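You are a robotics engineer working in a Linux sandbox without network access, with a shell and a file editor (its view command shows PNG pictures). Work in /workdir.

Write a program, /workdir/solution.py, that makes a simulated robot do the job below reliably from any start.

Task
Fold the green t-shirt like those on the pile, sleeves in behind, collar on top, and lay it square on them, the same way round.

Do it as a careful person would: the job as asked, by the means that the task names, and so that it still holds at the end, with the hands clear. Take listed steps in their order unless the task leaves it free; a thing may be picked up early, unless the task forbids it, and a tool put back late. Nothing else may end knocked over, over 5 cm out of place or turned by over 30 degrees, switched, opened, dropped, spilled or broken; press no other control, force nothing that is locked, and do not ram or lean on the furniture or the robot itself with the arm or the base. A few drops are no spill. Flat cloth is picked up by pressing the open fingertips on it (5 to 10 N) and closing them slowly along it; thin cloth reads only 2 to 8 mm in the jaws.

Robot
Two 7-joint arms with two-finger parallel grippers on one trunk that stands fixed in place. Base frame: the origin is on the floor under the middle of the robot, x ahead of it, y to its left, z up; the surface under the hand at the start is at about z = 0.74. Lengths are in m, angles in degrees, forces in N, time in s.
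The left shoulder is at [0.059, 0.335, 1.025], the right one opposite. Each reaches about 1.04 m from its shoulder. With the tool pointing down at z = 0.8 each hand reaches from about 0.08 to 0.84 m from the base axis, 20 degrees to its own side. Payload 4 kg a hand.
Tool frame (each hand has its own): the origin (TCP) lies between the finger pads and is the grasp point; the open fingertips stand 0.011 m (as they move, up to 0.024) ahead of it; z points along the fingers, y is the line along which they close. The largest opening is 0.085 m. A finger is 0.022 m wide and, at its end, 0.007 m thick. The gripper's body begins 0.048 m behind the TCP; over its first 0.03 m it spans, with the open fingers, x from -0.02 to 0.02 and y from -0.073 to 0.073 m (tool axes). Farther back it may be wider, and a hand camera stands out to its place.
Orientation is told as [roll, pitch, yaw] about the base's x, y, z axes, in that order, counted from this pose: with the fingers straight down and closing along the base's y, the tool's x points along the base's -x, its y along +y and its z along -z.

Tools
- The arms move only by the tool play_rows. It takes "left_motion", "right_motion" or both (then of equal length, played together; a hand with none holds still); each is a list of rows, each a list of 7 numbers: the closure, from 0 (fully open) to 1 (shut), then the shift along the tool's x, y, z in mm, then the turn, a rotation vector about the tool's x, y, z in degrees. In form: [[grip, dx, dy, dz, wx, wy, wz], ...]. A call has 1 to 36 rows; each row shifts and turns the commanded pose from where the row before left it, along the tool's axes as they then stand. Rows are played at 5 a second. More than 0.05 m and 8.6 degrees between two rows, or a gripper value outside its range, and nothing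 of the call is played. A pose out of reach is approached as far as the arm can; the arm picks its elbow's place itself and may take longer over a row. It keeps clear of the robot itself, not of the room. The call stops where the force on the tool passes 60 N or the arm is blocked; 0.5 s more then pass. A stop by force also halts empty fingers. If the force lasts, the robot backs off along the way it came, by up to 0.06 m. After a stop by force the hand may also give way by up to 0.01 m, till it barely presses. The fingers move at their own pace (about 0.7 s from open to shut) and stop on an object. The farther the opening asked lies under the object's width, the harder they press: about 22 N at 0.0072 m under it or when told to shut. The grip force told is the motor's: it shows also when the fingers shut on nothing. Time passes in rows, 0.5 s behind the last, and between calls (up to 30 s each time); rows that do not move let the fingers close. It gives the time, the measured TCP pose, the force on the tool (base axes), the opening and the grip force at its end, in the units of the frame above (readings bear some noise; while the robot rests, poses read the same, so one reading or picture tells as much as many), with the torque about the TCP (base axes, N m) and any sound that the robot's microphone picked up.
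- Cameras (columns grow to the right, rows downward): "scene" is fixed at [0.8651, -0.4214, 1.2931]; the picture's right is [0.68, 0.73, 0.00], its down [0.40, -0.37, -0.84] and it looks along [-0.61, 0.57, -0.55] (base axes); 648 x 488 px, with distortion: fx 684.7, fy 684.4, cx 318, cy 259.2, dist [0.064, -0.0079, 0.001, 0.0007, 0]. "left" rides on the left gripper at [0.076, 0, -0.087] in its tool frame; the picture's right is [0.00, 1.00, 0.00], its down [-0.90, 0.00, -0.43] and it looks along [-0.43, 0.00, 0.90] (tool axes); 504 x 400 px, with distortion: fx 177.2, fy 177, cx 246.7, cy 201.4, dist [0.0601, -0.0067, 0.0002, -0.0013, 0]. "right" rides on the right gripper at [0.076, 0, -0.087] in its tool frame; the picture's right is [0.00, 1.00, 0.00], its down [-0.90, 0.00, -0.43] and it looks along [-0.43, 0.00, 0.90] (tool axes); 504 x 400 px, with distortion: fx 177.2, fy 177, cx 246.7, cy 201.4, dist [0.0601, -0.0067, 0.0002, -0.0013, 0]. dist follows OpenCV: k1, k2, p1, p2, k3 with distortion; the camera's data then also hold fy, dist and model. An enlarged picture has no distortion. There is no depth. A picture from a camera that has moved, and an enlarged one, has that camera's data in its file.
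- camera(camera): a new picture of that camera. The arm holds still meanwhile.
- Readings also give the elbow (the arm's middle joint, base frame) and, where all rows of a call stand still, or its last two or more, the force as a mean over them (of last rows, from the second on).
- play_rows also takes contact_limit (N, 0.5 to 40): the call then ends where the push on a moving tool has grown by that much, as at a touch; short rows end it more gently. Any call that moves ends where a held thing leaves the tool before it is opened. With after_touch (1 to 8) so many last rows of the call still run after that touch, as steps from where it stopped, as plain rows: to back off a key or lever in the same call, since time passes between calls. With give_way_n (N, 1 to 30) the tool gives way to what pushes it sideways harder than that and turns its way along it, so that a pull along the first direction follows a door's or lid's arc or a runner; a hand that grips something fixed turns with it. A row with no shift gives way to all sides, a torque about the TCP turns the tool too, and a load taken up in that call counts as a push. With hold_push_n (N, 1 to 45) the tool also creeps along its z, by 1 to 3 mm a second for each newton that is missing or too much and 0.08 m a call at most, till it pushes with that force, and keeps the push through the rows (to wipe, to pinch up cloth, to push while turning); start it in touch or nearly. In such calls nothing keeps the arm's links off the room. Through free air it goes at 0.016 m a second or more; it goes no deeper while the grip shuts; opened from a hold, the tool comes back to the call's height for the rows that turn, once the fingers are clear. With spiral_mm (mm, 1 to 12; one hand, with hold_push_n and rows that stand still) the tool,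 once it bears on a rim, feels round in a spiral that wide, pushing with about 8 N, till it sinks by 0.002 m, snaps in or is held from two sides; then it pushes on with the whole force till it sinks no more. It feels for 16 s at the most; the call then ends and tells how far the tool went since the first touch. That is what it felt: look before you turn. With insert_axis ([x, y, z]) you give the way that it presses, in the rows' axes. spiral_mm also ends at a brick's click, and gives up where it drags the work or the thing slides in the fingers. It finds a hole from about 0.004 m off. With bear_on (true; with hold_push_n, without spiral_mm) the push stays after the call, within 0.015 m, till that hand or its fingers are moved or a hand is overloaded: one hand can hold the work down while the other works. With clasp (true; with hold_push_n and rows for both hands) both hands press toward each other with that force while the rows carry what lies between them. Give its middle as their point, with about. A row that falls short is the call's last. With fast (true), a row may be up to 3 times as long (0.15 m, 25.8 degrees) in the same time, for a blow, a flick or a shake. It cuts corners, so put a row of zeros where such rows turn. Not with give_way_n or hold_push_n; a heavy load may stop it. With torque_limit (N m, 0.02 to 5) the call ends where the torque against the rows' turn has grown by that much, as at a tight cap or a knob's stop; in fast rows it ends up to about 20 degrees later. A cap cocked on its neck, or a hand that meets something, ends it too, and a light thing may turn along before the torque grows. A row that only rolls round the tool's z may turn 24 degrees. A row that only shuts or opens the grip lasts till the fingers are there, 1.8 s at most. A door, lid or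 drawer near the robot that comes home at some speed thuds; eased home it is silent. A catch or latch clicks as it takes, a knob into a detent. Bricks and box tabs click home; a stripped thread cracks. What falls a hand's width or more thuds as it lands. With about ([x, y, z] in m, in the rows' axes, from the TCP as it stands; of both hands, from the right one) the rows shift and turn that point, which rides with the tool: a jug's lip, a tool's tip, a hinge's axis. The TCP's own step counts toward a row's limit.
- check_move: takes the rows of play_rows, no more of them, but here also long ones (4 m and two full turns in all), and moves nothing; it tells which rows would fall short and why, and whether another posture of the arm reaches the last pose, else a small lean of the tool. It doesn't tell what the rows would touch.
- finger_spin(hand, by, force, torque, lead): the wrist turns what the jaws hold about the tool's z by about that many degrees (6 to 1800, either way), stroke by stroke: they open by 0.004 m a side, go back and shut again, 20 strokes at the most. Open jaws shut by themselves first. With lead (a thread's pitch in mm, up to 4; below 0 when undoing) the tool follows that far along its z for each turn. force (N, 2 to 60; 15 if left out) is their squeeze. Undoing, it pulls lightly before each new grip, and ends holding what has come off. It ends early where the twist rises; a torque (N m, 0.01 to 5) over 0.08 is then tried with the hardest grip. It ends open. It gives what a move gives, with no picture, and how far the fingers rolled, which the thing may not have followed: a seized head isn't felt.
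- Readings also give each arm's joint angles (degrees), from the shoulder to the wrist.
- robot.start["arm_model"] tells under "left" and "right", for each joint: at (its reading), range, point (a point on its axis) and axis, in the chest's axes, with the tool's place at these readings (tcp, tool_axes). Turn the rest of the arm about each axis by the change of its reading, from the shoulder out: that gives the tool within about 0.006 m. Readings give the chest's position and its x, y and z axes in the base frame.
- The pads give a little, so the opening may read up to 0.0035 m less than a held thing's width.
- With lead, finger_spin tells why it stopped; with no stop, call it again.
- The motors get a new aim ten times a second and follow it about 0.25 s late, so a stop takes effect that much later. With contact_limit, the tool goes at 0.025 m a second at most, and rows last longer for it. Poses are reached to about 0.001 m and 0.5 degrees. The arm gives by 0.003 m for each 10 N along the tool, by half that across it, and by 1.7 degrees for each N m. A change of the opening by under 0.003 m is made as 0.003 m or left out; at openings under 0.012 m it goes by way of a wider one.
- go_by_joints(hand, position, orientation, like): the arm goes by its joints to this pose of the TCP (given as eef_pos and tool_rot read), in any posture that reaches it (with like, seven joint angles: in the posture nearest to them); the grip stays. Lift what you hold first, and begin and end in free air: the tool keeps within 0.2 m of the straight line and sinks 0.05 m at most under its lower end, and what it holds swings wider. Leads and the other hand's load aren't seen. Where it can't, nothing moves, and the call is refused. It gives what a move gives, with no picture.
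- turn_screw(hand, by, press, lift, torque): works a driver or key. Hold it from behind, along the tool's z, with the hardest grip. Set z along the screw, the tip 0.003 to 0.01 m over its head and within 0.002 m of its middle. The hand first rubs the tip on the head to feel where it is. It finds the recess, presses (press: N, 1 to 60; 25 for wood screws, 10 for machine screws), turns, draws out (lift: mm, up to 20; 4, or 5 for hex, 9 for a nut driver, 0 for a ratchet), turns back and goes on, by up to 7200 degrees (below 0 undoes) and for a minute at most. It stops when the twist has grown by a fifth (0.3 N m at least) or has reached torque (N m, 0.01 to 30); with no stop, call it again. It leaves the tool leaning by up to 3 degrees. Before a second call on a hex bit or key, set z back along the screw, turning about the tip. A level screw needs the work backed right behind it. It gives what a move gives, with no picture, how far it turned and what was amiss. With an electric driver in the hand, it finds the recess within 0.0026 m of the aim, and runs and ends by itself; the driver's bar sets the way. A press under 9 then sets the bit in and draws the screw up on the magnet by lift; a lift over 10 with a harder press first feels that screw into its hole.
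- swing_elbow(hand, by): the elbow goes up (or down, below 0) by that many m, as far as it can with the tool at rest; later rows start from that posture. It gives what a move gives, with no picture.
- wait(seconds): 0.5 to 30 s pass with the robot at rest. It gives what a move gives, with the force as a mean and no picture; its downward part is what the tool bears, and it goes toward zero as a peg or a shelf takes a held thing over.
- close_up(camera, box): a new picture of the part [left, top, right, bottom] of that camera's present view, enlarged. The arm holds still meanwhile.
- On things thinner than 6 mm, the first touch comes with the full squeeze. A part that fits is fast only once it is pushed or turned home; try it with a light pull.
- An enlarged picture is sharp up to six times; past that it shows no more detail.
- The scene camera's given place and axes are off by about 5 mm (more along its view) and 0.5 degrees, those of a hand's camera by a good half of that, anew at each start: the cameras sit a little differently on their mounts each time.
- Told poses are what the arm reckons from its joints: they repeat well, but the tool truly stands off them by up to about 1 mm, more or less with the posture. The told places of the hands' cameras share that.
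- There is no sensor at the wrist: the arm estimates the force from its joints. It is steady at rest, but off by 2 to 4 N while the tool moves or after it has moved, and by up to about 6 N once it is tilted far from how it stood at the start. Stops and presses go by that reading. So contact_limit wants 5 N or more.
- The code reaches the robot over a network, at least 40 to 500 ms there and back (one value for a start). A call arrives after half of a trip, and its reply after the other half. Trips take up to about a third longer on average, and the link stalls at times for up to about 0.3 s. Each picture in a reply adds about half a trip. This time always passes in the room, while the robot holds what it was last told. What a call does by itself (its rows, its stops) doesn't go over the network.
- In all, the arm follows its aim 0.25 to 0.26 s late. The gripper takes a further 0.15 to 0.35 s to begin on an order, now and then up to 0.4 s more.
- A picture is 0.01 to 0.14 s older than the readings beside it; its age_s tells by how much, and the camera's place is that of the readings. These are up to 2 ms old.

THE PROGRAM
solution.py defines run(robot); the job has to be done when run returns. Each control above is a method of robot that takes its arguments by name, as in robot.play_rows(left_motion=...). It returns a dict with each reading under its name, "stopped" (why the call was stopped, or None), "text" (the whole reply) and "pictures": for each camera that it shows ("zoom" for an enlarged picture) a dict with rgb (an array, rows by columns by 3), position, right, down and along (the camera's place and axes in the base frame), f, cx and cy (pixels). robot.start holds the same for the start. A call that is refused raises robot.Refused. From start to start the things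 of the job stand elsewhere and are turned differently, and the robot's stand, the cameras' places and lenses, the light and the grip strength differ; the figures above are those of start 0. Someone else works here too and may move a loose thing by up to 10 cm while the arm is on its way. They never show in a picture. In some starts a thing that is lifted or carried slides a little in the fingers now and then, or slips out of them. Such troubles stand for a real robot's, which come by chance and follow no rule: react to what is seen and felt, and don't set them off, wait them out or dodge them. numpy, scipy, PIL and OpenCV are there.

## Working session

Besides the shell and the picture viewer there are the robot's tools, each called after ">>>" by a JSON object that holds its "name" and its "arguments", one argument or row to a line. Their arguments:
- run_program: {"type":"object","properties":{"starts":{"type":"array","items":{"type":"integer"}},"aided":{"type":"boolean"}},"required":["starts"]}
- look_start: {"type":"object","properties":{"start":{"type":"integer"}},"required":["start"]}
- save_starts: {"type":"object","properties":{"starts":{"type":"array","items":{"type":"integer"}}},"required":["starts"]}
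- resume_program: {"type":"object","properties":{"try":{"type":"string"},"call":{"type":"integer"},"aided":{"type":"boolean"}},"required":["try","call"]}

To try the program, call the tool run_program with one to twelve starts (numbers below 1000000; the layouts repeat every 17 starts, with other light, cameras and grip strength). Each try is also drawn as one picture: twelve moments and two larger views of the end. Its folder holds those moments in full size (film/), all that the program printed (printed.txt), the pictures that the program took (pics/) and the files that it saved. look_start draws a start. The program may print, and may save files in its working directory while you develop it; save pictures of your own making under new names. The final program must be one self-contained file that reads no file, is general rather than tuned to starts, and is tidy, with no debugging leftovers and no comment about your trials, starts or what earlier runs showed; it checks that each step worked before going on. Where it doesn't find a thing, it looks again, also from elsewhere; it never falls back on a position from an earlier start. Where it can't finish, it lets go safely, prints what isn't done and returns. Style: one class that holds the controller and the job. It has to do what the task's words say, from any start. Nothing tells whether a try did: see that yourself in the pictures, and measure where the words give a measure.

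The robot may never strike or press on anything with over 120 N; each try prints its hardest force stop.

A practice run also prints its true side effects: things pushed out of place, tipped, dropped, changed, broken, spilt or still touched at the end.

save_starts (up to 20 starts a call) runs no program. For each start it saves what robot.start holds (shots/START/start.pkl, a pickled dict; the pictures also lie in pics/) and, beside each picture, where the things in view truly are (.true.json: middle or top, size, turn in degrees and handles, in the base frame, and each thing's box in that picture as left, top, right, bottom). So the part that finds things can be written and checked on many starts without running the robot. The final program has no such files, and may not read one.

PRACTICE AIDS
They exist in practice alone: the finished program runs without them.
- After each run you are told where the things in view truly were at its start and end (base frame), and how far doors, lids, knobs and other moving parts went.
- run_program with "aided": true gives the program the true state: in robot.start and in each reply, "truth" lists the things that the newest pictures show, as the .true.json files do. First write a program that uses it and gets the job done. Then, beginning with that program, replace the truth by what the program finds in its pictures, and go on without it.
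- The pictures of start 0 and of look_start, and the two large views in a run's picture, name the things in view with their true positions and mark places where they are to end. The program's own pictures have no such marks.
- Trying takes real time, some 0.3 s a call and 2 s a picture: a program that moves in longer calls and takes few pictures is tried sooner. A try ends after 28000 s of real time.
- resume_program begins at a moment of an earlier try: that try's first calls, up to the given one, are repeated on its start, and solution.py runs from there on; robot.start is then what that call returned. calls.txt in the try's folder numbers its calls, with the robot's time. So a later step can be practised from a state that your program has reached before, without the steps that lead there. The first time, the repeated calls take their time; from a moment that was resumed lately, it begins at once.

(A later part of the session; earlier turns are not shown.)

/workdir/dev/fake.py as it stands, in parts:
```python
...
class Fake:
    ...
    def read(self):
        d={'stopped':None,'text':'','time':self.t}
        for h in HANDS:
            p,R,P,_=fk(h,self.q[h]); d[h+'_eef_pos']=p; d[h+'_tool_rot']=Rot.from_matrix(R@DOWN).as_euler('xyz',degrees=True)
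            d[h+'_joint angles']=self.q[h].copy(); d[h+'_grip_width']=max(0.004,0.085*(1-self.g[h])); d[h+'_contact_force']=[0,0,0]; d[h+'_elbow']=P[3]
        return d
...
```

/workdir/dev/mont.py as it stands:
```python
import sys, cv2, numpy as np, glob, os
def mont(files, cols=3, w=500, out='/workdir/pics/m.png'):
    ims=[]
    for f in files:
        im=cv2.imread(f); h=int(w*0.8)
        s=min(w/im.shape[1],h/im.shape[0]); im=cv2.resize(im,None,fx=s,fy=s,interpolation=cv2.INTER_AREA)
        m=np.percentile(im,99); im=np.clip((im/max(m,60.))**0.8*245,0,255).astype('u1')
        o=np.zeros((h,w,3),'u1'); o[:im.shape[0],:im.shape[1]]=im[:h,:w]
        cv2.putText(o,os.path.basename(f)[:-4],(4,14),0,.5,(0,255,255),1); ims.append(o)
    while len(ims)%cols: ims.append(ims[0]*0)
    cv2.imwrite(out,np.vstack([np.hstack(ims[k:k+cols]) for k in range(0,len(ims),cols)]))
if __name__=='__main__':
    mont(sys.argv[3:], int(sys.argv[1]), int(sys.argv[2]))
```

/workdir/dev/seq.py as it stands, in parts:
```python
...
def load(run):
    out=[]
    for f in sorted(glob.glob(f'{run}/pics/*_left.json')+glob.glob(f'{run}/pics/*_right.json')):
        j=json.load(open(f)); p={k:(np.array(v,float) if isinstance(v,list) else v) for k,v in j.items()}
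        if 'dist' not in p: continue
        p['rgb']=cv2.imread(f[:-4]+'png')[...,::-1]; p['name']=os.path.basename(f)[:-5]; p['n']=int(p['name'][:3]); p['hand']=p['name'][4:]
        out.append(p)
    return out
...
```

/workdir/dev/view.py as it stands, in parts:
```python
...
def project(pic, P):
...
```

>>> {"name": "run_program", "arguments": {
  "starts": [199,200,201,202,203,204,205,206,207,208,209,210]
}}

```text
start 199: the program ran to its end; ended at 267 s after 117 calls; force stops 0; side effects: none; picture: runs/063_start199/film.png
truly, at the start (base frame, m): green t-shirt middle [0.556, 0.074, 0.753], its own corners (two of the hem, then the upper outer ends) [[0.743, -0.158, 0.742], [0.757, 0.263, 0.741], [0.44, 0.333, 0.751], [0.438, -0.154, 0.778]], the middle of its top edge [0.42, 0.09, 0.742], 45% lying open; folded green t-shirt middle [0.523, 0.526, 0.769], turned -89.0 degrees; small martini glass middle [0.667, -0.295, 0.796], turned 90.0 degrees; folded green t-shirt middle [0.54, 0.531, 0.749], turned -91.0 degrees; napkin middle [0.479, -0.395, 0.74], its own corners [[0.345, -0.259, 0.741], [0.341, -0.519, 0.742], [0.604, -0.526, 0.741], [0.608, -0.266, 0.741]], 100% lying open
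truly, at the end (base frame, m): green t-shirt middle [0.51, 0.525, 0.794], its own corners (two of the hem, then the upper outer ends) [[0.654, 0.616, 0.781], [0.655, 0.432, 0.784], [0.616, 0.503, 0.802], [0.581, 0.555, 0.805]], the middle of its top edge [0.682, 0.529, 0.781], 28% lying open; small martini glass middle [0.667, -0.295, 0.796], turned 90.0 degrees; folded green t-shirt middle [0.523, 0.526, 0.769], turned -89.0 degrees; napkin middle [0.479, -0.395, 0.74], its own corners [[0.345, -0.259, 0.741], [0.341, -0.519, 0.742], [0.604, -0.526, 0.741], [0.608, -0.266, 0.741]], 100% lying open; folded green t-shirt middle [0.54, 0.531, 0.749], turned -91.0 degrees; carafe stopper middle [0.66, -0.368, 0.758], turned 90.0 degrees
The shirt lies folded on the pile.

start 200: the program ran to its end; ended at 284 s after 116 calls; force stops 0; side effects: none; picture: runs/063_start200/film.png
truly, at the start (base frame, m): green t-shirt middle [0.404, 0.051, 0.753], its own corners (two of the hem, then the upper outer ends) [[0.599, -0.174, 0.742], [0.599, 0.246, 0.741], [0.279, 0.305, 0.752], [0.294, -0.182, 0.776]], the middle of its top edge [0.267, 0.061, 0.743], 45% lying open; folded green t-shirt middle [0.424, 0.476, 0.769], turned -89.0 degrees; folded green t-shirt middle [0.441, 0.481, 0.749], turned -91.0 degrees; small martini glass middle [0.567, -0.345, 0.796], turned 90.0 degrees; laundry basket middle [0.78, 0.49, 0.777], turned -90.0 degrees; carafe stopper middle [0.56, -0.418, 0.758], turned 90.0 degrees
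truly, at the end (base frame, m): green t-shirt middle [0.405, 0.476, 0.794], its own corners (two of the hem, then the upper outer ends) [[0.498, 0.526, 0.786], [0.539, 0.42, 0.781], [0.48, 0.458, 0.784], [0.503, 0.51, 0.787]], the middle of its top edge [0.598, 0.469, 0.781], 28% lying open; folded green t-shirt middle [0.423, 0.476, 0.769], turned -89.0 degrees; folded green t-shirt middle [0.441, 0.481, 0.749], turned -91.0 degrees
The shirt lies folded on the pile.

start 201: the program ran to its end; ended at 306 s after 120 calls; force stops 0; side effects: none; picture: runs/063_start201/film.png
truly, at the start (base frame, m): green t-shirt middle [0.414, 0.036, 0.753], its own corners (two of the hem, then the upper outer ends) [[0.634, -0.165, 0.742], [0.584, 0.253, 0.741], [0.26, 0.276, 0.75], [0.332, -0.208, 0.778]], the middle of its top edge [0.276, 0.031, 0.742], 45% lying open; small martini glass middle [0.567, -0.295, 0.796], turned 90.0 degrees; folded green t-shirt middle [0.424, 0.526, 0.769], turned -89.0 degrees; folded green t-shirt middle [0.441, 0.531, 0.749], turned -91.0 degrees; carafe stopper middle [0.56, -0.368, 0.758], turned 90.0 degrees; small holder middle [0.56, -0.396, 0.746], turned -90.0 degrees; atomiser cap middle [0.56, -0.422, 0.764], turned 90.0 degrees; napkin middle [0.378, -0.395, 0.74], its own corners [[0.245, -0.259, 0.741], [0.241, -0.519, 0.742], [0.504, -0.526, 0.741], [0.508, -0.266, 0.741]], 100% lying open; laundry basket middle [0.78, 0.54, 0.777], turned -90.0 degrees
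truly, at the end (base frame, m): green t-shirt middle [0.409, 0.523, 0.793], its own corners (two of the hem, then the upper outer ends) [[0.534, 0.58, 0.781], [0.55, 0.45, 0.785], [0.472, 0.501, 0.784], [0.489, 0.584, 0.794]], the middle of its top edge [0.596, 0.518, 0.781], 30% lying open; small martini glass middle [0.567, -0.295, 0.796], turned 90.0 degrees; folded green t-shirt middle [0.423, 0.526, 0.769], turned -89.0 degrees; napkin middle [0.378, -0.395, 0.74], its own corners [[0.245, -0.259, 0.741], [0.241, -0.519, 0.742], [0.504, -0.526, 0.741], [0.508, -0.266, 0.741]], 100% lying open; folded green t-shirt middle [0.441, 0.531, 0.749], turned -91.0 degrees
The shirt lies folded on the pile.

start 202: the program ran to its end; ended at 293 s after 123 calls; force stops 0; side effects: none; picture: runs/063_start202/film.png
truly, at the start (base frame, m): green t-shirt middle [0.453, -0.142, 0.753], its own corners (two of the hem, then the upper outer ends) [[0.653, -0.363, 0.742], [0.644, 0.058, 0.741], [0.324, 0.112, 0.75], [0.348, -0.376, 0.777]], the middle of its top edge [0.317, -0.133, 0.742], 45% lying open; small martini glass middle [0.567, -0.495, 0.796], turned 90.0 degrees; folded green t-shirt middle [0.421, 0.33, 0.769], turned -89.0 degrees; carafe stopper middle [0.56, -0.568, 0.758], turned 90.0 degrees; folded green t-shirt middle [0.438, 0.335, 0.749], turned -92.0 degrees; napkin middle [0.379, -0.595, 0.74], its own corners [[0.245, -0.459, 0.741], [0.241, -0.719, 0.742], [0.504, -0.726, 0.741], [0.508, -0.466, 0.741]], 100% lying open; atomiser cap middle [0.56, -0.622, 0.764], turned 90.0 degrees; small holder middle [0.56, -0.596, 0.746], turned -90.0 degrees
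truly, at the end (base frame, m): green t-shirt middle [0.399, 0.33, 0.794], its own corners (two of the hem, then the upper outer ends) [[0.526, 0.411, 0.781], [0.529, 0.269, 0.781], [0.488, 0.33, 0.792], [0.482, 0.343, 0.79]], the middle of its top edge [0.584, 0.327, 0.781], 29% lying open; folded green t-shirt middle [0.421, 0.33, 0.769], turned -89.0 degrees; folded green t-shirt middle [0.438, 0.335, 0.749], turned -92.0 degrees
The shirt lies folded on the pile.

start 203: the program ran to its end; ended at 288 s after 130 calls; force stops 0; side effects: none; picture: runs/063_start203/film.png
truly, at the start (base frame, m): green t-shirt middle [0.404, 0.101, 0.753], its own corners (two of the hem, then the upper outer ends) [[0.599, -0.124, 0.742], [0.599, 0.296, 0.741], [0.279, 0.355, 0.752], [0.294, -0.132, 0.776]], the middle of its top edge [0.267, 0.112, 0.743], 45% lying open; folded green t-shirt middle [0.415, 0.533, 0.769], turned -89.0 degrees; folded green t-shirt middle [0.432, 0.538, 0.749], turned -92.0 degrees; small martini glass middle [0.567, -0.295, 0.796], turned 90.0 degrees
truly, at the end (base frame, m): green t-shirt middle [0.402, 0.532, 0.794], its own corners (two of the hem, then the upper outer ends) [[0.497, 0.593, 0.8], [0.529, 0.407, 0.782], [0.493, 0.546, 0.79], [0.484, 0.562, 0.792]], the middle of its top edge [0.591, 0.523, 0.781], 29% lying open; small martini glass middle [0.567, -0.295, 0.796], turned 90.0 degrees; folded green t-shirt middle [0.415, 0.533, 0.769], turned -89.0 degrees; napkin middle [0.379, -0.395, 0.74], its own corners [[0.245, -0.259, 0.741], [0.241, -0.519, 0.742], [0.504, -0.526, 0.741], [0.508, -0.266, 0.741]], 100% lying open; folded green t-shirt middle [0.432, 0.538, 0.749], turned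 -92.0 degrees
The shirt lies folded on the pile.

start 204: the program ran to its end; ended at 279 s after 120 calls; force stops 0; side effects: none; picture: runs/063_start204/film.png
truly, at the start (base frame, m): green t-shirt middle [0.545, -0.055, 0.753], its own corners (two of the hem, then the upper outer ends) [[0.748, -0.272, 0.742], [0.734, 0.151, 0.741], [0.41, 0.195, 0.751], [0.444, -0.291, 0.777]], the middle of its top edge [0.408, -0.049, 0.742], 45% lying open; small martini glass middle [0.667, -0.395, 0.796], turned 90.0 degrees; folded green t-shirt middle [0.523, 0.426, 0.769], turned -89.0 degrees; folded green t-shirt middle [0.541, 0.431, 0.749], turned -91.0 degrees; carafe stopper middle [0.66, -0.468, 0.758], turned 90.0 degrees; napkin middle [0.479, -0.495, 0.74], its own corners [[0.345, -0.359, 0.741], [0.341, -0.619, 0.742], [0.604, -0.626, 0.741], [0.608, -0.366, 0.741]], 100% lying open; small holder middle [0.66, -0.496, 0.746], turned -90.0 degrees; atomiser cap middle [0.66, -0.522, 0.764], turned 90.0 degrees
truly, at the end (base frame, m): green t-shirt middle [0.514, 0.426, 0.795], its own corners (two of the hem, then the upper outer ends) [[0.649, 0.509, 0.782], [0.649, 0.365, 0.781], [0.614, 0.402, 0.807], [0.589, 0.423, 0.804]], the middle of its top edge [0.693, 0.44, 0.782], 29% lying open; folded green t-shirt middle [0.524, 0.427, 0.769], turned -89.0 degrees; folded green t-shirt middle [0.541, 0.431, 0.749], turned -91.0 degrees; small martini glass middle [0.667, -0.395, 0.796], turned 90.0 degrees
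The shirt lies folded on the pile.

start 205: the program ran to its end; ended at 268 s after 123 calls; force stops 0; side effects: none; picture: runs/063_start205/film.png
truly, at the start (base frame, m): green t-shirt middle [0.415, -0.084, 0.753], its own corners (two of the hem, then the upper outer ends) [[0.589, -0.326, 0.742], [0.628, 0.093, 0.741], [0.315, 0.182, 0.75], [0.284, -0.305, 0.777]], the middle of its top edge [0.281, -0.06, 0.742], 45% lying open; small martini glass middle [0.567, -0.445, 0.796], turned 90.0 degrees; folded green t-shirt middle [0.423, 0.376, 0.769], turned -89.0 degrees; folded green t-shirt middle [0.441, 0.381, 0.749], turned -91.0 degrees; carafe stopper middle [0.56, -0.518, 0.758], turned 90.0 degrees; laundry basket middle [0.78, 0.39, 0.777], turned -90.0 degrees; small holder middle [0.56, -0.546, 0.746], turned -90.0 degrees; atomiser cap middle [0.56, -0.572, 0.764], turned 90.0 degrees; napkin middle [0.379, -0.545, 0.74], its own corners [[0.245, -0.409, 0.741], [0.241, -0.669, 0.742], [0.504, -0.676, 0.741], [0.508, -0.416, 0.741]], 100% lying open
truly, at the end (base frame, m): green t-shirt middle [0.408, 0.375, 0.792], its own corners (two of the hem, then the upper outer ends) [[0.539, 0.47, 0.784], [0.539, 0.302, 0.789], [0.464, 0.396, 0.789], [0.494, 0.36, 0.798]], the middle of its top edge [0.597, 0.355, 0.781], 30% lying open; folded green t-shirt middle [0.423, 0.376, 0.769], turned -89.0 degrees; folded green t-shirt middle [0.441, 0.381, 0.749], turned -91.0 degrees; small martini glass middle [0.567, -0.445, 0.796], turned 90.0 degrees
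The shirt lies folded on the pile.

start 206: the program ran to its end; ended at 308 s after 123 calls; force stops 0; side effects: none; picture: runs/063_start206/film.png
truly, at the start (base frame, m): green t-shirt middle [0.42, -0.125, 0.753], its own corners (two of the hem, then the upper outer ends) [[0.604, -0.359, 0.742], [0.624, 0.061, 0.741], [0.308, 0.136, 0.751], [0.299, -0.351, 0.777]], the middle of its top edge [0.284, -0.107, 0.742], 45% lying open; small martini glass middle [0.567, -0.495, 0.796], turned 90.0 degrees; folded green t-shirt middle [0.409, 0.33, 0.769], turned -88.0 degrees; folded green t-shirt middle [0.425, 0.336, 0.749], turned -90.0 degrees; carafe stopper middle [0.56, -0.568, 0.758], turned 90.0 degrees; laundry basket middle [0.78, 0.34, 0.777], turned -90.0 degrees; small holder middle [0.56, -0.596, 0.746], turned -90.0 degrees; napkin middle [0.379, -0.595, 0.74], its own corners [[0.245, -0.459, 0.741], [0.241, -0.719, 0.742], [0.504, -0.726, 0.741], [0.508, -0.466, 0.741]], 100% lying open; atomiser cap middle [0.56, -0.622, 0.764], turned 90.0 degrees
truly, at the end (base frame, m): green t-shirt middle [0.39, 0.328, 0.793], its own corners (two of the hem, then the upper outer ends) [[0.515, 0.415, 0.78], [0.519, 0.283, 0.781], [0.43, 0.334, 0.79], [0.485, 0.321, 0.802]], the middle of its top edge [0.581, 0.327, 0.781], 29% lying open; folded green t-shirt middle [0.408, 0.33, 0.769], turned -88.0 degrees; folded green t-shirt middle [0.425, 0.336, 0.749], turned -90.0 degrees
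The shirt lies folded on the pile.

start 207: the program ran to its end; ended at 313 s after 129 calls; force stops 0; side effects: none; picture: runs/063_start207/film.png
truly, at the start (base frame, m): green t-shirt middle [0.497, -0.049, 0.753], its own corners (two of the hem, then the upper outer ends) [[0.69, -0.276, 0.742], [0.697, 0.148, 0.741], [0.376, 0.208, 0.75], [0.385, -0.28, 0.777]], the middle of its top edge [0.361, -0.036, 0.742], 45% lying open; small martini glass middle [0.617, -0.395, 0.796], turned 90.0 degrees; folded green t-shirt middle [0.473, 0.426, 0.769], turned -89.0 degrees; folded green t-shirt middle [0.491, 0.431, 0.749], turned -91.0 degrees; carafe stopper middle [0.61, -0.468, 0.758], turned 90.0 degrees; napkin middle [0.429, -0.495, 0.74], its own corners [[0.295, -0.359, 0.741], [0.291, -0.619, 0.742], [0.554, -0.626, 0.741], [0.558, -0.366, 0.741]], 100% lying open; small holder middle [0.61, -0.496, 0.746], turned -90.0 degrees; atomiser cap middle [0.61, -0.522, 0.764], turned 90.0 degrees
truly, at the end (base frame, m): green t-shirt middle [0.452, 0.426, 0.794], its own corners (two of the hem, then the upper outer ends) [[0.592, 0.513, 0.781], [0.566, 0.35, 0.78], [0.53, 0.402, 0.804], [0.542, 0.425, 0.799]], the middle of its top edge [0.63, 0.428, 0.782], 28% lying open; folded green t-shirt middle [0.473, 0.426, 0.769], turned -89.0 degrees; small martini glass middle [0.617, -0.395, 0.796], turned 90.0 degrees; folded green t-shirt middle [0.491, 0.431, 0.749], turned -91.0 degrees
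The shirt lies folded on the pile.

start 208: the program ran to its end; ended at 273 s after 122 calls; force stops 0; side effects: none; picture: runs/063_start208/film.png
truly, at the start (base frame, m): green t-shirt middle [0.498, -0.005, 0.753], its own corners (two of the hem, then the upper outer ends) [[0.702, -0.221, 0.742], [0.684, 0.2, 0.741], [0.363, 0.246, 0.75], [0.398, -0.241, 0.777]], the middle of its top edge [0.361, 0.001, 0.742], 45% lying open; folded green t-shirt middle [0.46, 0.479, 0.769], turned -90.0 degrees; folded green t-shirt middle [0.477, 0.482, 0.749], turned -93.0 degrees; small martini glass middle [0.617, -0.345, 0.796], turned 90.0 degrees
truly, at the end (base frame, m): green t-shirt middle [0.446, 0.476, 0.794], its own corners (two of the hem, then the upper outer ends) [[0.578, 0.533, 0.781], [0.565, 0.414, 0.798], [0.532, 0.406, 0.797], [0.533, 0.463, 0.807]], the middle of its top edge [0.627, 0.469, 0.782], 27% lying open; small martini glass middle [0.617, -0.345, 0.796], turned 90.0 degrees; folded green t-shirt middle [0.46, 0.479, 0.769], turned -90.0 degrees; folded green t-shirt middle [0.477, 0.482, 0.749], turned -93.0 degrees; napkin middle [0.425, -0.446, 0.74], its own corners [[0.289, -0.314, 0.741], [0.292, -0.572, 0.742], [0.554, -0.572, 0.741], [0.548, -0.312, 0.741]], 100% lying open
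The shirt lies folded on the pile.

start 209: the program ran to its end; ended at 268 s after 110 calls; force stops 0; side effects: none; picture: runs/063_start209/film.png
truly, at the start (base frame, m): green t-shirt middle [0.445, -0.116, 0.753], its own corners (two of the hem, then the upper outer ends) [[0.674, -0.307, 0.742], [0.608, 0.112, 0.741], [0.282, 0.116, 0.75], [0.374, -0.362, 0.778]], the middle of its top edge [0.308, -0.127, 0.742], 45% lying open; small martini glass middle [0.567, -0.445, 0.796], turned 90.0 degrees; folded green t-shirt middle [0.423, 0.376, 0.769], turned -89.0 degrees; folded green t-shirt middle [0.441, 0.381, 0.749], turned -91.0 degrees; carafe stopper middle [0.56, -0.518, 0.758], turned 90.0 degrees; laundry basket middle [0.78, 0.39, 0.777], turned -90.0 degrees; small holder middle [0.56, -0.546, 0.746], turned -90.0 degrees; atomiser cap middle [0.56, -0.572, 0.764], turned 90.0 degrees; napkin middle [0.379, -0.545, 0.74], its own corners [[0.245, -0.409, 0.741], [0.241, -0.669, 0.742], [0.504, -0.676, 0.741], [0.508, -0.416, 0.741]], 100% lying open
truly, at the end (base frame, m): green t-shirt middle [0.404, 0.375, 0.793], its own corners (two of the hem, then the upper outer ends) [[0.523, 0.458, 0.781], [0.532, 0.308, 0.795], [0.495, 0.378, 0.786], [0.516, 0.392, 0.802]], the middle of its top edge [0.598, 0.358, 0.781], 29% lying open; folded green t-shirt middle [0.423, 0.376, 0.769], turned -89.0 degrees; folded green t-shirt middle [0.441, 0.381, 0.749], turned -91.0 degrees; small martini glass middle [0.567, -0.445, 0.796], turned 90.0 degrees
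The shirt lies folded on the pile.

start 210: the program ran to its end; ended at 283 s after 129 calls; force stops 0; side effects: none; picture: runs/063_start210/film.png
truly, at the start (base frame, m): green t-shirt middle [0.402, -0.023, 0.753], its own corners (two of the hem, then the upper outer ends) [[0.601, -0.244, 0.742], [0.594, 0.18, 0.741], [0.272, 0.23, 0.751], [0.296, -0.257, 0.777]], the middle of its top edge [0.265, -0.014, 0.742], 45% lying open; folded green t-shirt middle [0.423, 0.426, 0.769], turned -89.0 degrees; folded green t-shirt middle [0.441, 0.431, 0.749], turned -91.0 degrees; small martini glass middle [0.567, -0.395, 0.796], turned 90.0 degrees
truly, at the end (base frame, m): green t-shirt middle [0.404, 0.427, 0.793], its own corners (two of the hem, then the upper outer ends) [[0.536, 0.497, 0.788], [0.54, 0.352, 0.783], [0.494, 0.363, 0.798], [0.474, 0.44, 0.792]], the middle of its top edge [0.583, 0.424, 0.783], 27% lying open; folded green t-shirt middle [0.423, 0.426, 0.769], turned -89.0 degrees; folded green t-shirt middle [0.441, 0.431, 0.749], turned -91.0 degrees
The shirt lies folded on the pile.
```

```bash
cd /workdir; python3 dev/final.py 063; python3 dev/reg.py 063
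```

```text
063_start199 L+10 R+8 far+0 near+3 296x355 (277x352)
063_start200 L+1 R+2 far+9 near+9 280x368 (276x350)
063_start201 L+5 R+14 far+10 near+9 296x371 (277x351)
063_start202 L+15 R+6 far+0 near+15 302x371 (280x355)
063_start203 L+12 R+18 far+9 near+13 308x376 (277x353)
063_start204 L+7 R+5 far+8 near+0 292x362 (279x354)
063_start205 L+17 R+11 far+15 near+5 305x369 (275x348)
063_start206 L+10 R+4 far+8 near+14 290x370 (275x348)
063_start207 L+15 R+0 far-4 near+5 291x353 (276x352)
063_start208 L+1 R-3 far+7 near+7 272x365 (275x350)
063_start209 L+4 R+6 far+8 near+12 287x373 (276x352)
063_start210 L+5 R+1 far-2 near+5 286x357 (279x354)
          side   hem   sho strip    pk  fold  neck  text  near  bowl   txt shmid    px    py
063_199   -3.5   0.6  -3.2  -4.2  -2.8  -4.2   2.6   2.4   3.3  -1.3  -1.5   2.6   5.2   5.3
063_200   -0.0   2.2  -0.8  -0.5  -0.8  -0.8  -0.9  -2.6   2.0  -4.3  -0.8  -0.4   4.2   4.8
063_201   -1.3   4.7   0.4  -2.5  -3.6  -3.2  -6.7  -2.0   0.5  -2.4   0.8  -5.1   4.2   5.3
063_202    0.7   2.4   1.4   0.5  -1.2  -1.0  -8.1  -0.8   2.9  -6.7  -6.3   4.3   4.2   3.3
063_203   -3.4   3.5  -3.4  -3.7  -1.8  -4.1  -5.5  -1.0   1.3  -5.6  -3.3  -2.4   4.2   5.3
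063_204   -1.8   1.4  -2.9  -2.3  -4.5  -4.0  -2.0   2.6   1.2   2.7   1.1   1.7   5.2   4.3
063_205    0.4   2.8   0.3   0.5  -1.5  -0.3  -8.7  -4.1   0.4 -10.1  -3.7   3.5   4.2   3.8
063_206   -1.5   1.0  -2.1  -1.6  -2.6  -3.0  -1.1  -1.9  -1.6  -3.1  -0.8   2.2   4.1   3.3
063_207    2.0   1.9   1.9   1.8   1.6   2.0  -5.8  -2.3   0.2   3.4   5.1  10.8   4.7   4.3
063_208    2.7   3.0   4.0   2.3   3.4   1.8  -1.1  -3.2  -0.7  -3.2  -0.4   2.4   4.5   4.8
063_209   -3.1   1.4  -3.5  -3.0  -2.3  -3.0 -19.6  -4.6   1.7 -13.0  -9.0  -3.0   4.2   3.8
063_210    0.7   2.3   0.9  -0.6  -1.3  -0.9  -6.9  -3.2  -0.6  -8.9  -6.3   2.2   4.2   4.3
mean      -0.7   2.3  -0.6  -1.1  -1.4  -1.7  -5.3  -1.7   0.9  -4.4  -2.1   1.6   4.4   4.4
sd         2.0   1.1   2.3   2.0   2.1   2.1   5.4   2.2   1.4   4.7   3.7   3.9   0.4   0.7
```

View /workdir/pics/f.png

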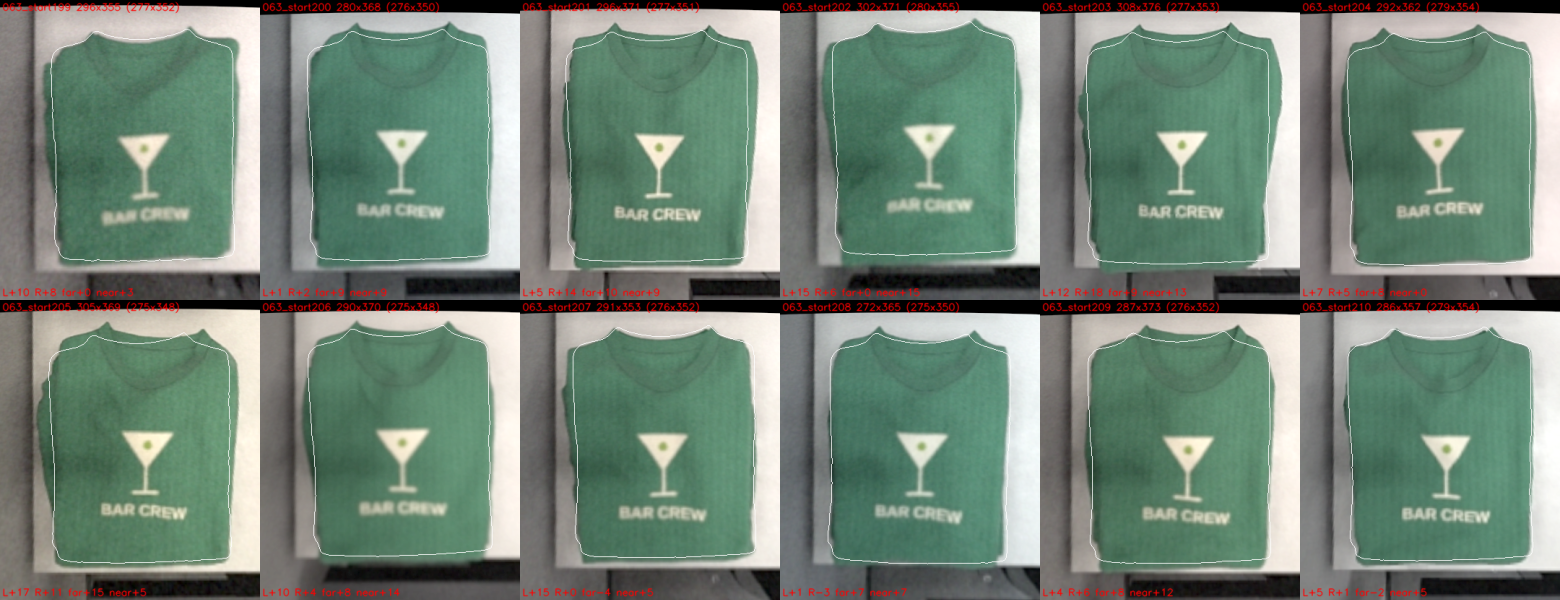

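```bash
cd /workdir; cmp solution.py src/main.py && echo same; python3 dev/seq.py 063_start199 063_start203 063_start205 063_start207
```

```text
same
```

View /workdir/pics/o.png

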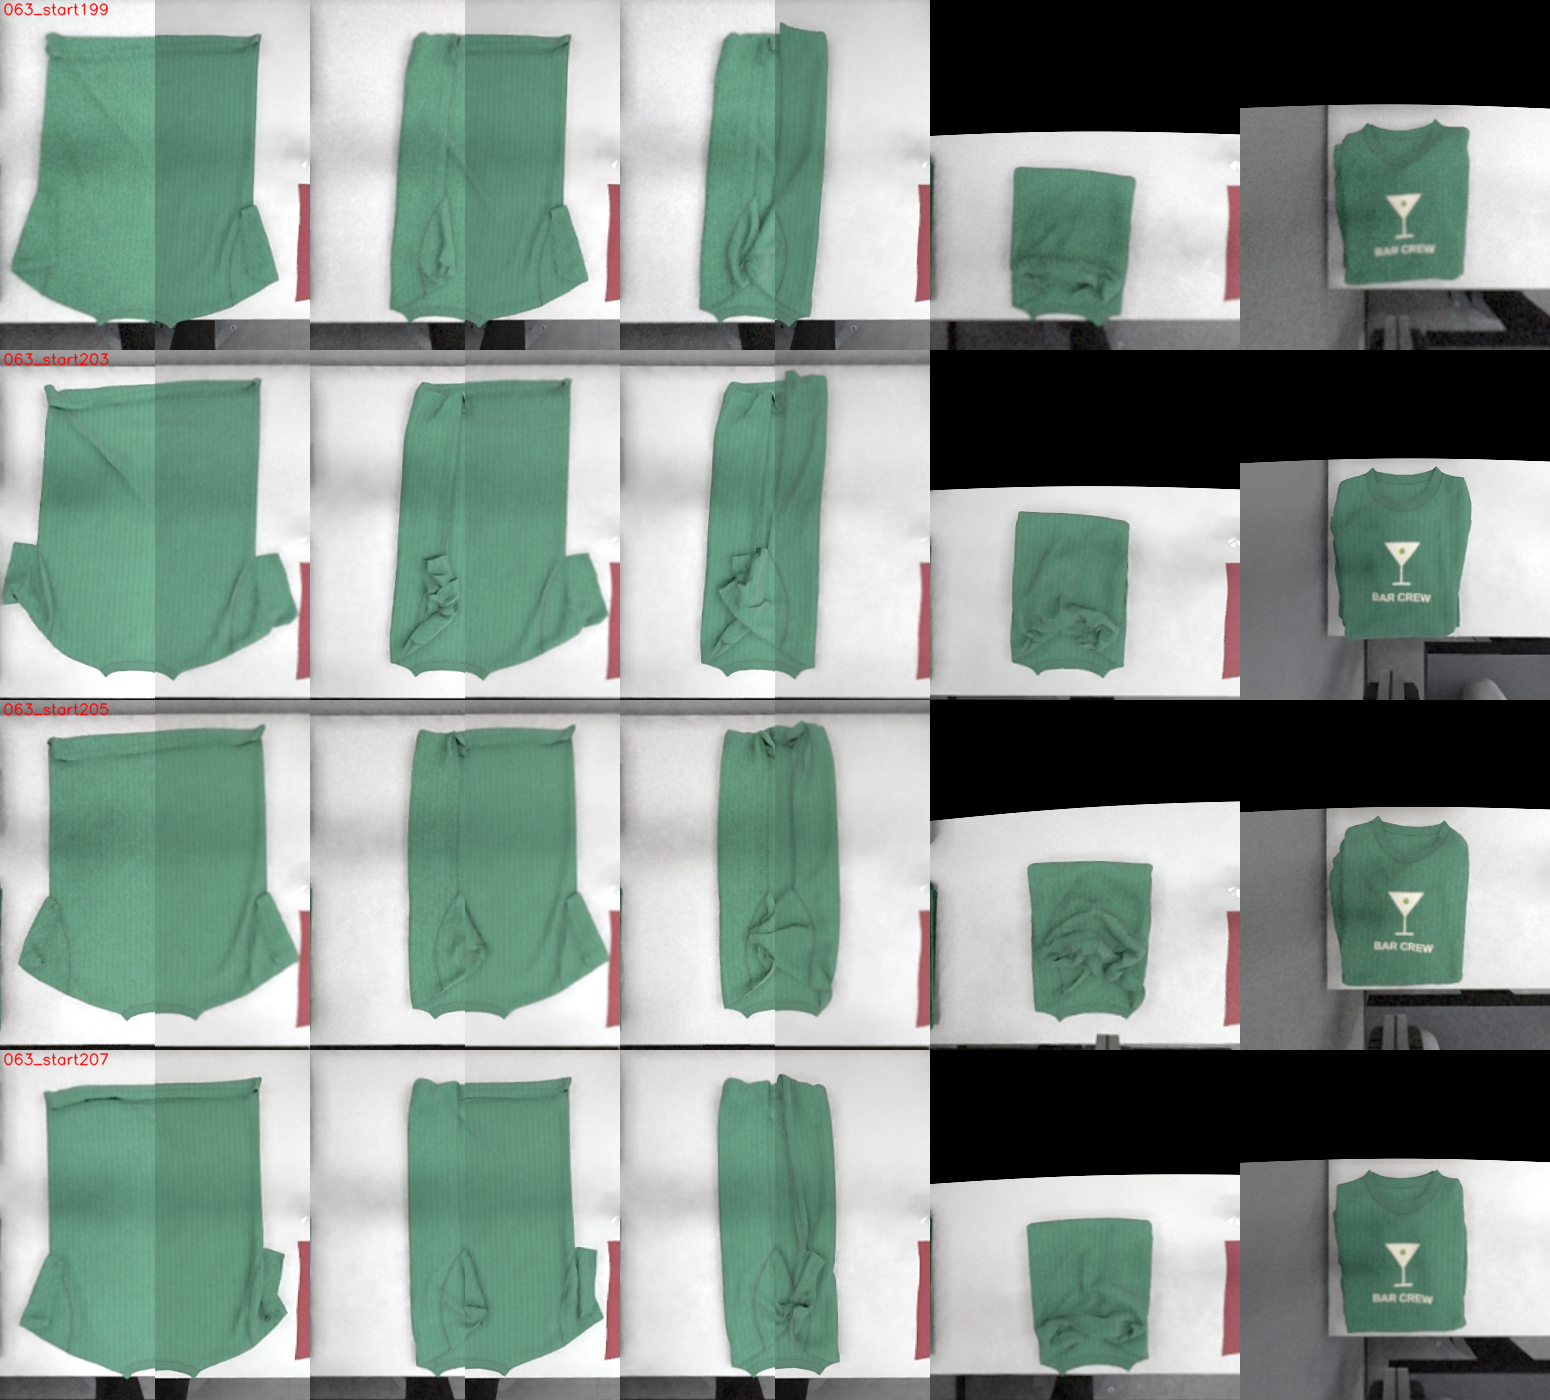

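```bash
cd /workdir; python3 - <<'E'
import glob,re,ast,numpy as np
for r in sorted(glob.glob('runs/052_*')):
    L=open(r+'/log.txt').read().split('\n'); out=[]
    for tag in ('v6','v7','v10'):
        l=[l for l in L if l.startswith('  view '+tag+' ')]
        if not l: out.append('--'); continue
        own=np.array(ast.literal_eval(re.search(r'own (\[\[.*?\]\])',l[-1]).group(1))); mid=ast.literal_eval(re.search(r'mid (\[.*?\])',l[-1]).group(1))
        out.append(tag+' hem'+''.join('%+5d'%(1000*(p[1]-mid[1])) for p in own[:2])+' slv'+''.join('%+5d'%(1000*(p[1]-mid[1])) for p in own[2:]))
    print(r[-3:],' | '.join(out))
E
ls runs/052_start184/pics/*scene.png | tail -7
```

```text
170 v6 hem   -6  -27 slv  -24  +55 | v7 hem  +23  -12 slv  -28  +52 | v10 hem  +57  -62 slv  -41  +33
172 v6 hem  +16   -4 slv   -9  -10 | v7 hem  +21   -6 slv  -17   -8 | v10 hem  +83  -84 slv  -47  +12
173 v6 hem  -19  -24 slv  +32  +18 | v7 hem  +37   +1 slv  +24   +8 | v10 hem  +47  -56 slv   -3   +6
174 v6 hem  +22   +3 slv  +45  -42 | v7 hem  +21  -23 slv  +45  -38 | v10 hem  +81  -73 slv   -5   -2
177 v6 hem   -8  -23 slv   +3  +30 | v7 hem  +10  -10 slv   -3  +26 | v10 hem  +85  -77 slv  -34  +15
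178 v6 hem  +22  +26 slv  -58  -37 | v7 hem  +12  -11 slv  -60  -30 | v10 hem  +82  -46 slv  -69  -31
179 v6 hem  -10  -34 slv  +65  +42 | v7 hem  +71  -15 slv  +49  +26 | v10 hem  +57  -82 slv  +36  +23
181 v6 hem  +13  -19 slv  -19  +14 | v7 hem  +26  -24 slv  -22  +12 | v10 hem  +78  -67 slv   -2  +38
182 v6 hem  +11   -2 slv  -19   +1 | v7 hem  +16  -16 slv  -15   +1 | v10 hem  +54  -84 slv   +5  +33
184 v6 hem   -1   -6 slv  +37  -39 | v7 hem  +29  -16 slv  +39  -39 | v10 hem  +84  -71 slv   -7  -22
185 v6 hem   -8  -14 slv  -67  -14 | v7 hem  +21  -10 slv  -69  -18 | v10 hem  +82  -63 slv  -86   +8
186 v6 hem  -16  -22 slv  -30   +4 | v7 hem   -2  -10 slv  -34   -1 | v10 hem  +51  -39 slv  -61  +29
runs/052_start184/pics/035_scene.png
runs/052_start184/pics/053_scene.png
runs/052_start184/pics/056_scene.png
runs/052_start184/pics/059_scene.png
runs/052_start184/pics/162_scene.png
runs/052_start184/pics/164_scene.png
runs/052_start184/pics/166_scene.png
```

```bash
cd /workdir; python3 dev/mont.py 4 390 $(ls runs/052_start184/pics/*scene.png | tail -4) $(ls runs/052_start174/pics/*scene.png | tail -4) $(ls runs/052_start177/pics/*scene.png | tail -4)
```

```text
(no output)
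```

View /workdir/pics/m.png

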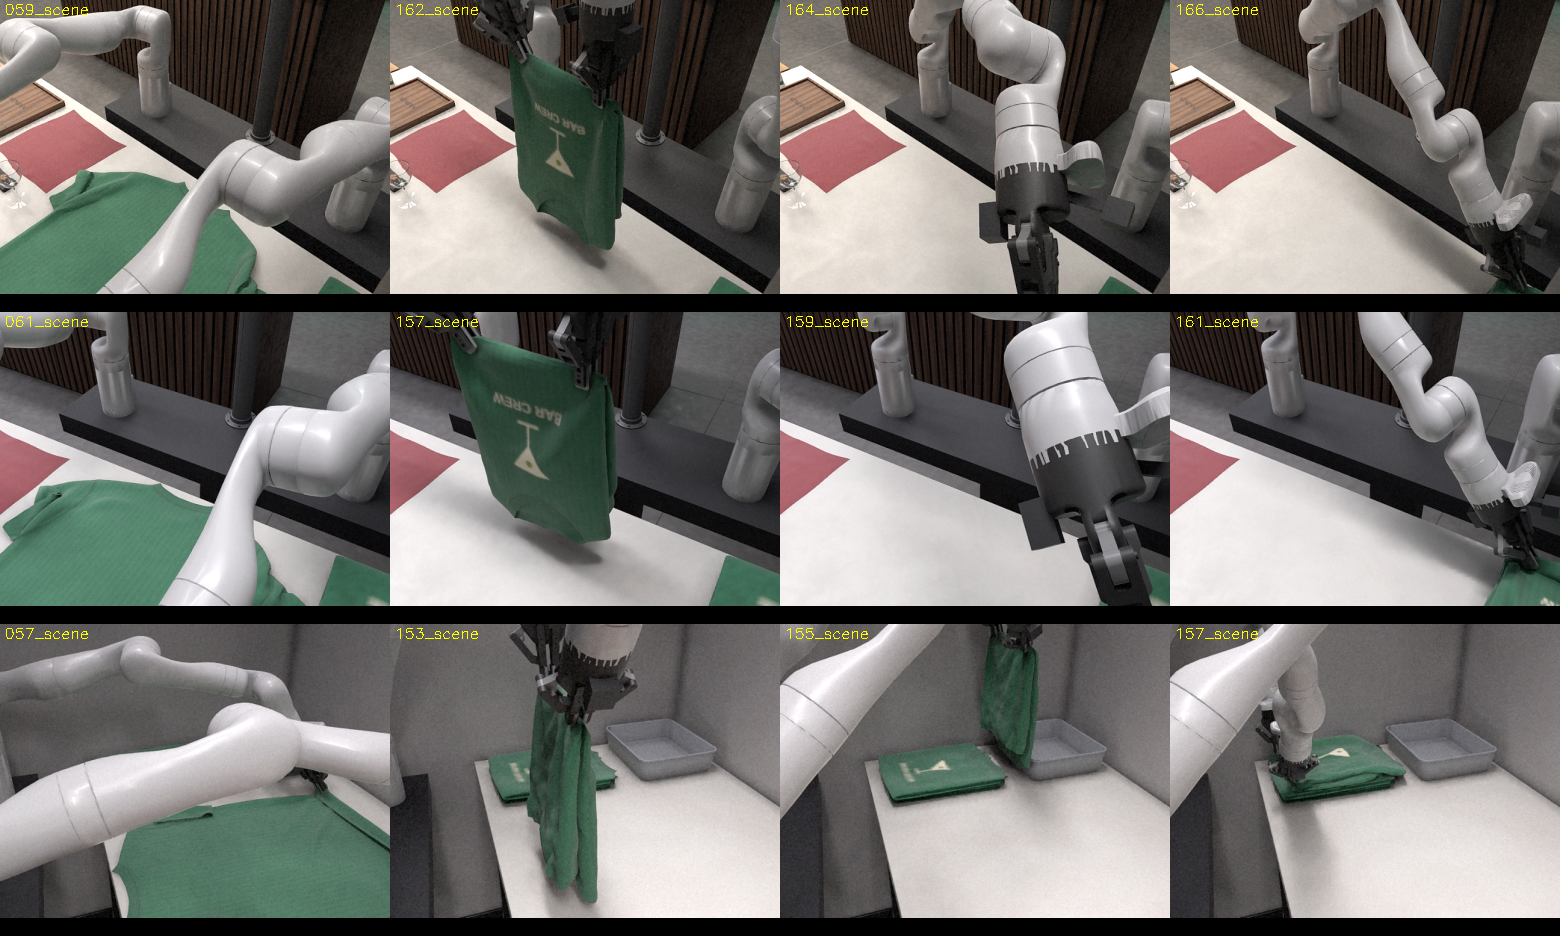

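```bash
cd /workdir; python3 - <<'E'
import glob,pickle,json,numpy as np
for r in sorted(glob.glob('runs/052_*'))[:12:3]:
    for tag in ('v10',):
        d=pickle.load(open(f'{r}/{tag}_left.pkl','rb')); tr=d['truth']; tr=tr['things'] if isinstance(tr,dict) else tr
        for t in tr:
            if 'shirt' in t['name']: print(r[-3:],{k:v for k,v in t.items() if k not in('own_corners',)})
E
cat runs/052_start184/pics/*left.json | head -c 0; ls shots | head -3; python3 -c "
import json,glob
f=sorted(glob.glob('/workdir/shots/0/pics/*scene.true.json'))[0]; j=json.load(open(f)); 
for t in (j['things'] if isinstance(j,dict) else j):
    if 'folded' in t['name']: print(t)"
```

```text
170 {'name': 'green t-shirt', 'centre': [0.506, 0.419, 0.792], 'corners': [[0.346, 0.28, 0.803], [0.669, 0.272, 0.787], [0.677, 0.55, 0.78], [0.354, 0.56, 0.799]], 'top_z': 0.816, 'lies_open': 0.3, 'neck': [0.688, 0.403, 0.781]}
170 {'name': 'folded green t-shirt', 'centre': [0.523, 0.426, 0.769], 'size': [0.286, 0.372, 0.02], 'yaw': -89.0, 'tilt': 0, 'foot_top_z': [0.76, 0.779]}
170 {'name': 'folded green t-shirt', 'centre': [0.541, 0.431, 0.749], 'size': [0.286, 0.372, 0.02], 'yaw': -91.0, 'tilt': 0, 'foot_top_z': [0.736, 0.762]}
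174 {'name': 'green t-shirt', 'centre': [0.442, 0.478, 0.792], 'corners': [[0.283, 0.61, 0.801], [0.283, 0.347, 0.794], [0.615, 0.332, 0.789], [0.609, 0.629, 0.781]], 'top_z': 0.82, 'lies_open': 0.3, 'neck': [0.631, 0.481, 0.781]}
174 {'name': 'folded green t-shirt', 'centre': [0.46, 0.479, 0.769], 'size': [0.286, 0.372, 0.02], 'yaw': -90.0, 'tilt': 0, 'foot_top_z': [0.76, 0.779]}
179 {'name': 'green t-shirt', 'centre': [0.462, 0.33, 0.794], 'corners': [[0.299, 0.451, 0.801], [0.313, 0.209, 0.803], [0.633, 0.195, 0.789], [0.631, 0.46, 0.782]], 'top_z': 0.817, 'lies_open': 0.28, 'neck': [0.644, 0.329, 0.781]}
179 {'name': 'folded green t-shirt', 'centre': [0.475, 0.332, 0.769], 'size': [0.286, 0.372, 0.02], 'yaw': -88.0, 'tilt': 0, 'foot_top_z': [0.76, 0.779]}
179 {'name': 'folded green t-shirt', 'centre': [0.491, 0.338, 0.749], 'size': [0.286, 0.372, 0.02], 'yaw': -90.0, 'tilt': 0, 'foot_top_z': [0.736, 0.762]}
184 {'name': 'green t-shirt', 'centre': [0.405, 0.524, 0.793], 'corners': [[0.241, 0.652, 0.799], [0.246, 0.389, 0.797], [0.587, 0.385, 0.792], [0.575, 0.68, 0.776]], 'top_z': 0.818, 'lies_open': 0.31, 'neck': [0.601, 0.545, 0.781]}
0
1
10
{'name': 'folded green t-shirt', 'centre': [0.523, 0.426, 0.769], 'size': [0.286, 0.372, 0.02], 'yaw': -89.0, 'tilt': 0, 'foot_top_z': [0.76, 0.779], 'box': [430, 181, 669, 343]}
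{'name': 'folded green t-shirt', 'centre': [0.541, 0.431, 0.749], 'size': [0.286, 0.372, 0.02], 'yaw': -91.0, 'tilt': 0, 'foot_top_z': [0.736, 0.762], 'box': [435, 248, 669, 356]}
```

```bash
cd /workdir; cat > /tmp/pb.py <<'E'
import sys; sys.path[:0]=['/workdir/dev']
from view import *
import glob
r='/workdir/runs/052_start170'; ims=[]
for f in sorted(glob.glob(r+'/v9*_left.pkl'))[:2]:
    d=pickle.load(open(f,'rb')); pic=d['pic']; tr=d['truth']; tr=tr['things'] if isinstance(tr,dict) else tr
    im=np.ascontiguousarray(pic['rgb'][...,::-1]); im=np.clip((im/np.percentile(im,95))**.7*240,0,255).astype('u1'); S=5
    im=cv2.resize(im,None,fx=S,fy=S,interpolation=cv2.INTER_CUBIC); U=[]
    for t,col in zip([t for t in tr if 'folded' in t['name']],((0,0,255),(255,0,0))):
        a=np.radians(t['yaw']); R=np.array([[np.cos(a),-np.sin(a)],[np.sin(a),np.cos(a)]]); w,l,h=t['size']
        c=[np.array(t['centre'][:2])+R@(sx*w/2,sy*l/2) for sx,sy in ((1,1),(1,-1),(-1,-1),(-1,1),(1,1))]
        pts=np.vstack([np.linspace(a_,b_,20) for a_,b_ in zip(c,c[1:])])
        u,v=project(pic,np.column_stack([pts,np.full(len(pts),t['centre'][2])])); q=np.column_stack([(u+.5)*S,(v+.5)*S]); U.append(q)
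        cv2.polylines(im,[q.astype('i4')],0,col,1)
    c=np.vstack(U).mean(0).astype(int); y0=max(c[1]-420,0); ims.append(im[y0:y0+800,c[0]-380:c[0]+380])
cv2.imwrite('/workdir/pics/o.png',np.hstack(ims))
E
python3 /tmp/pb.py
```

```text
(no output)
```

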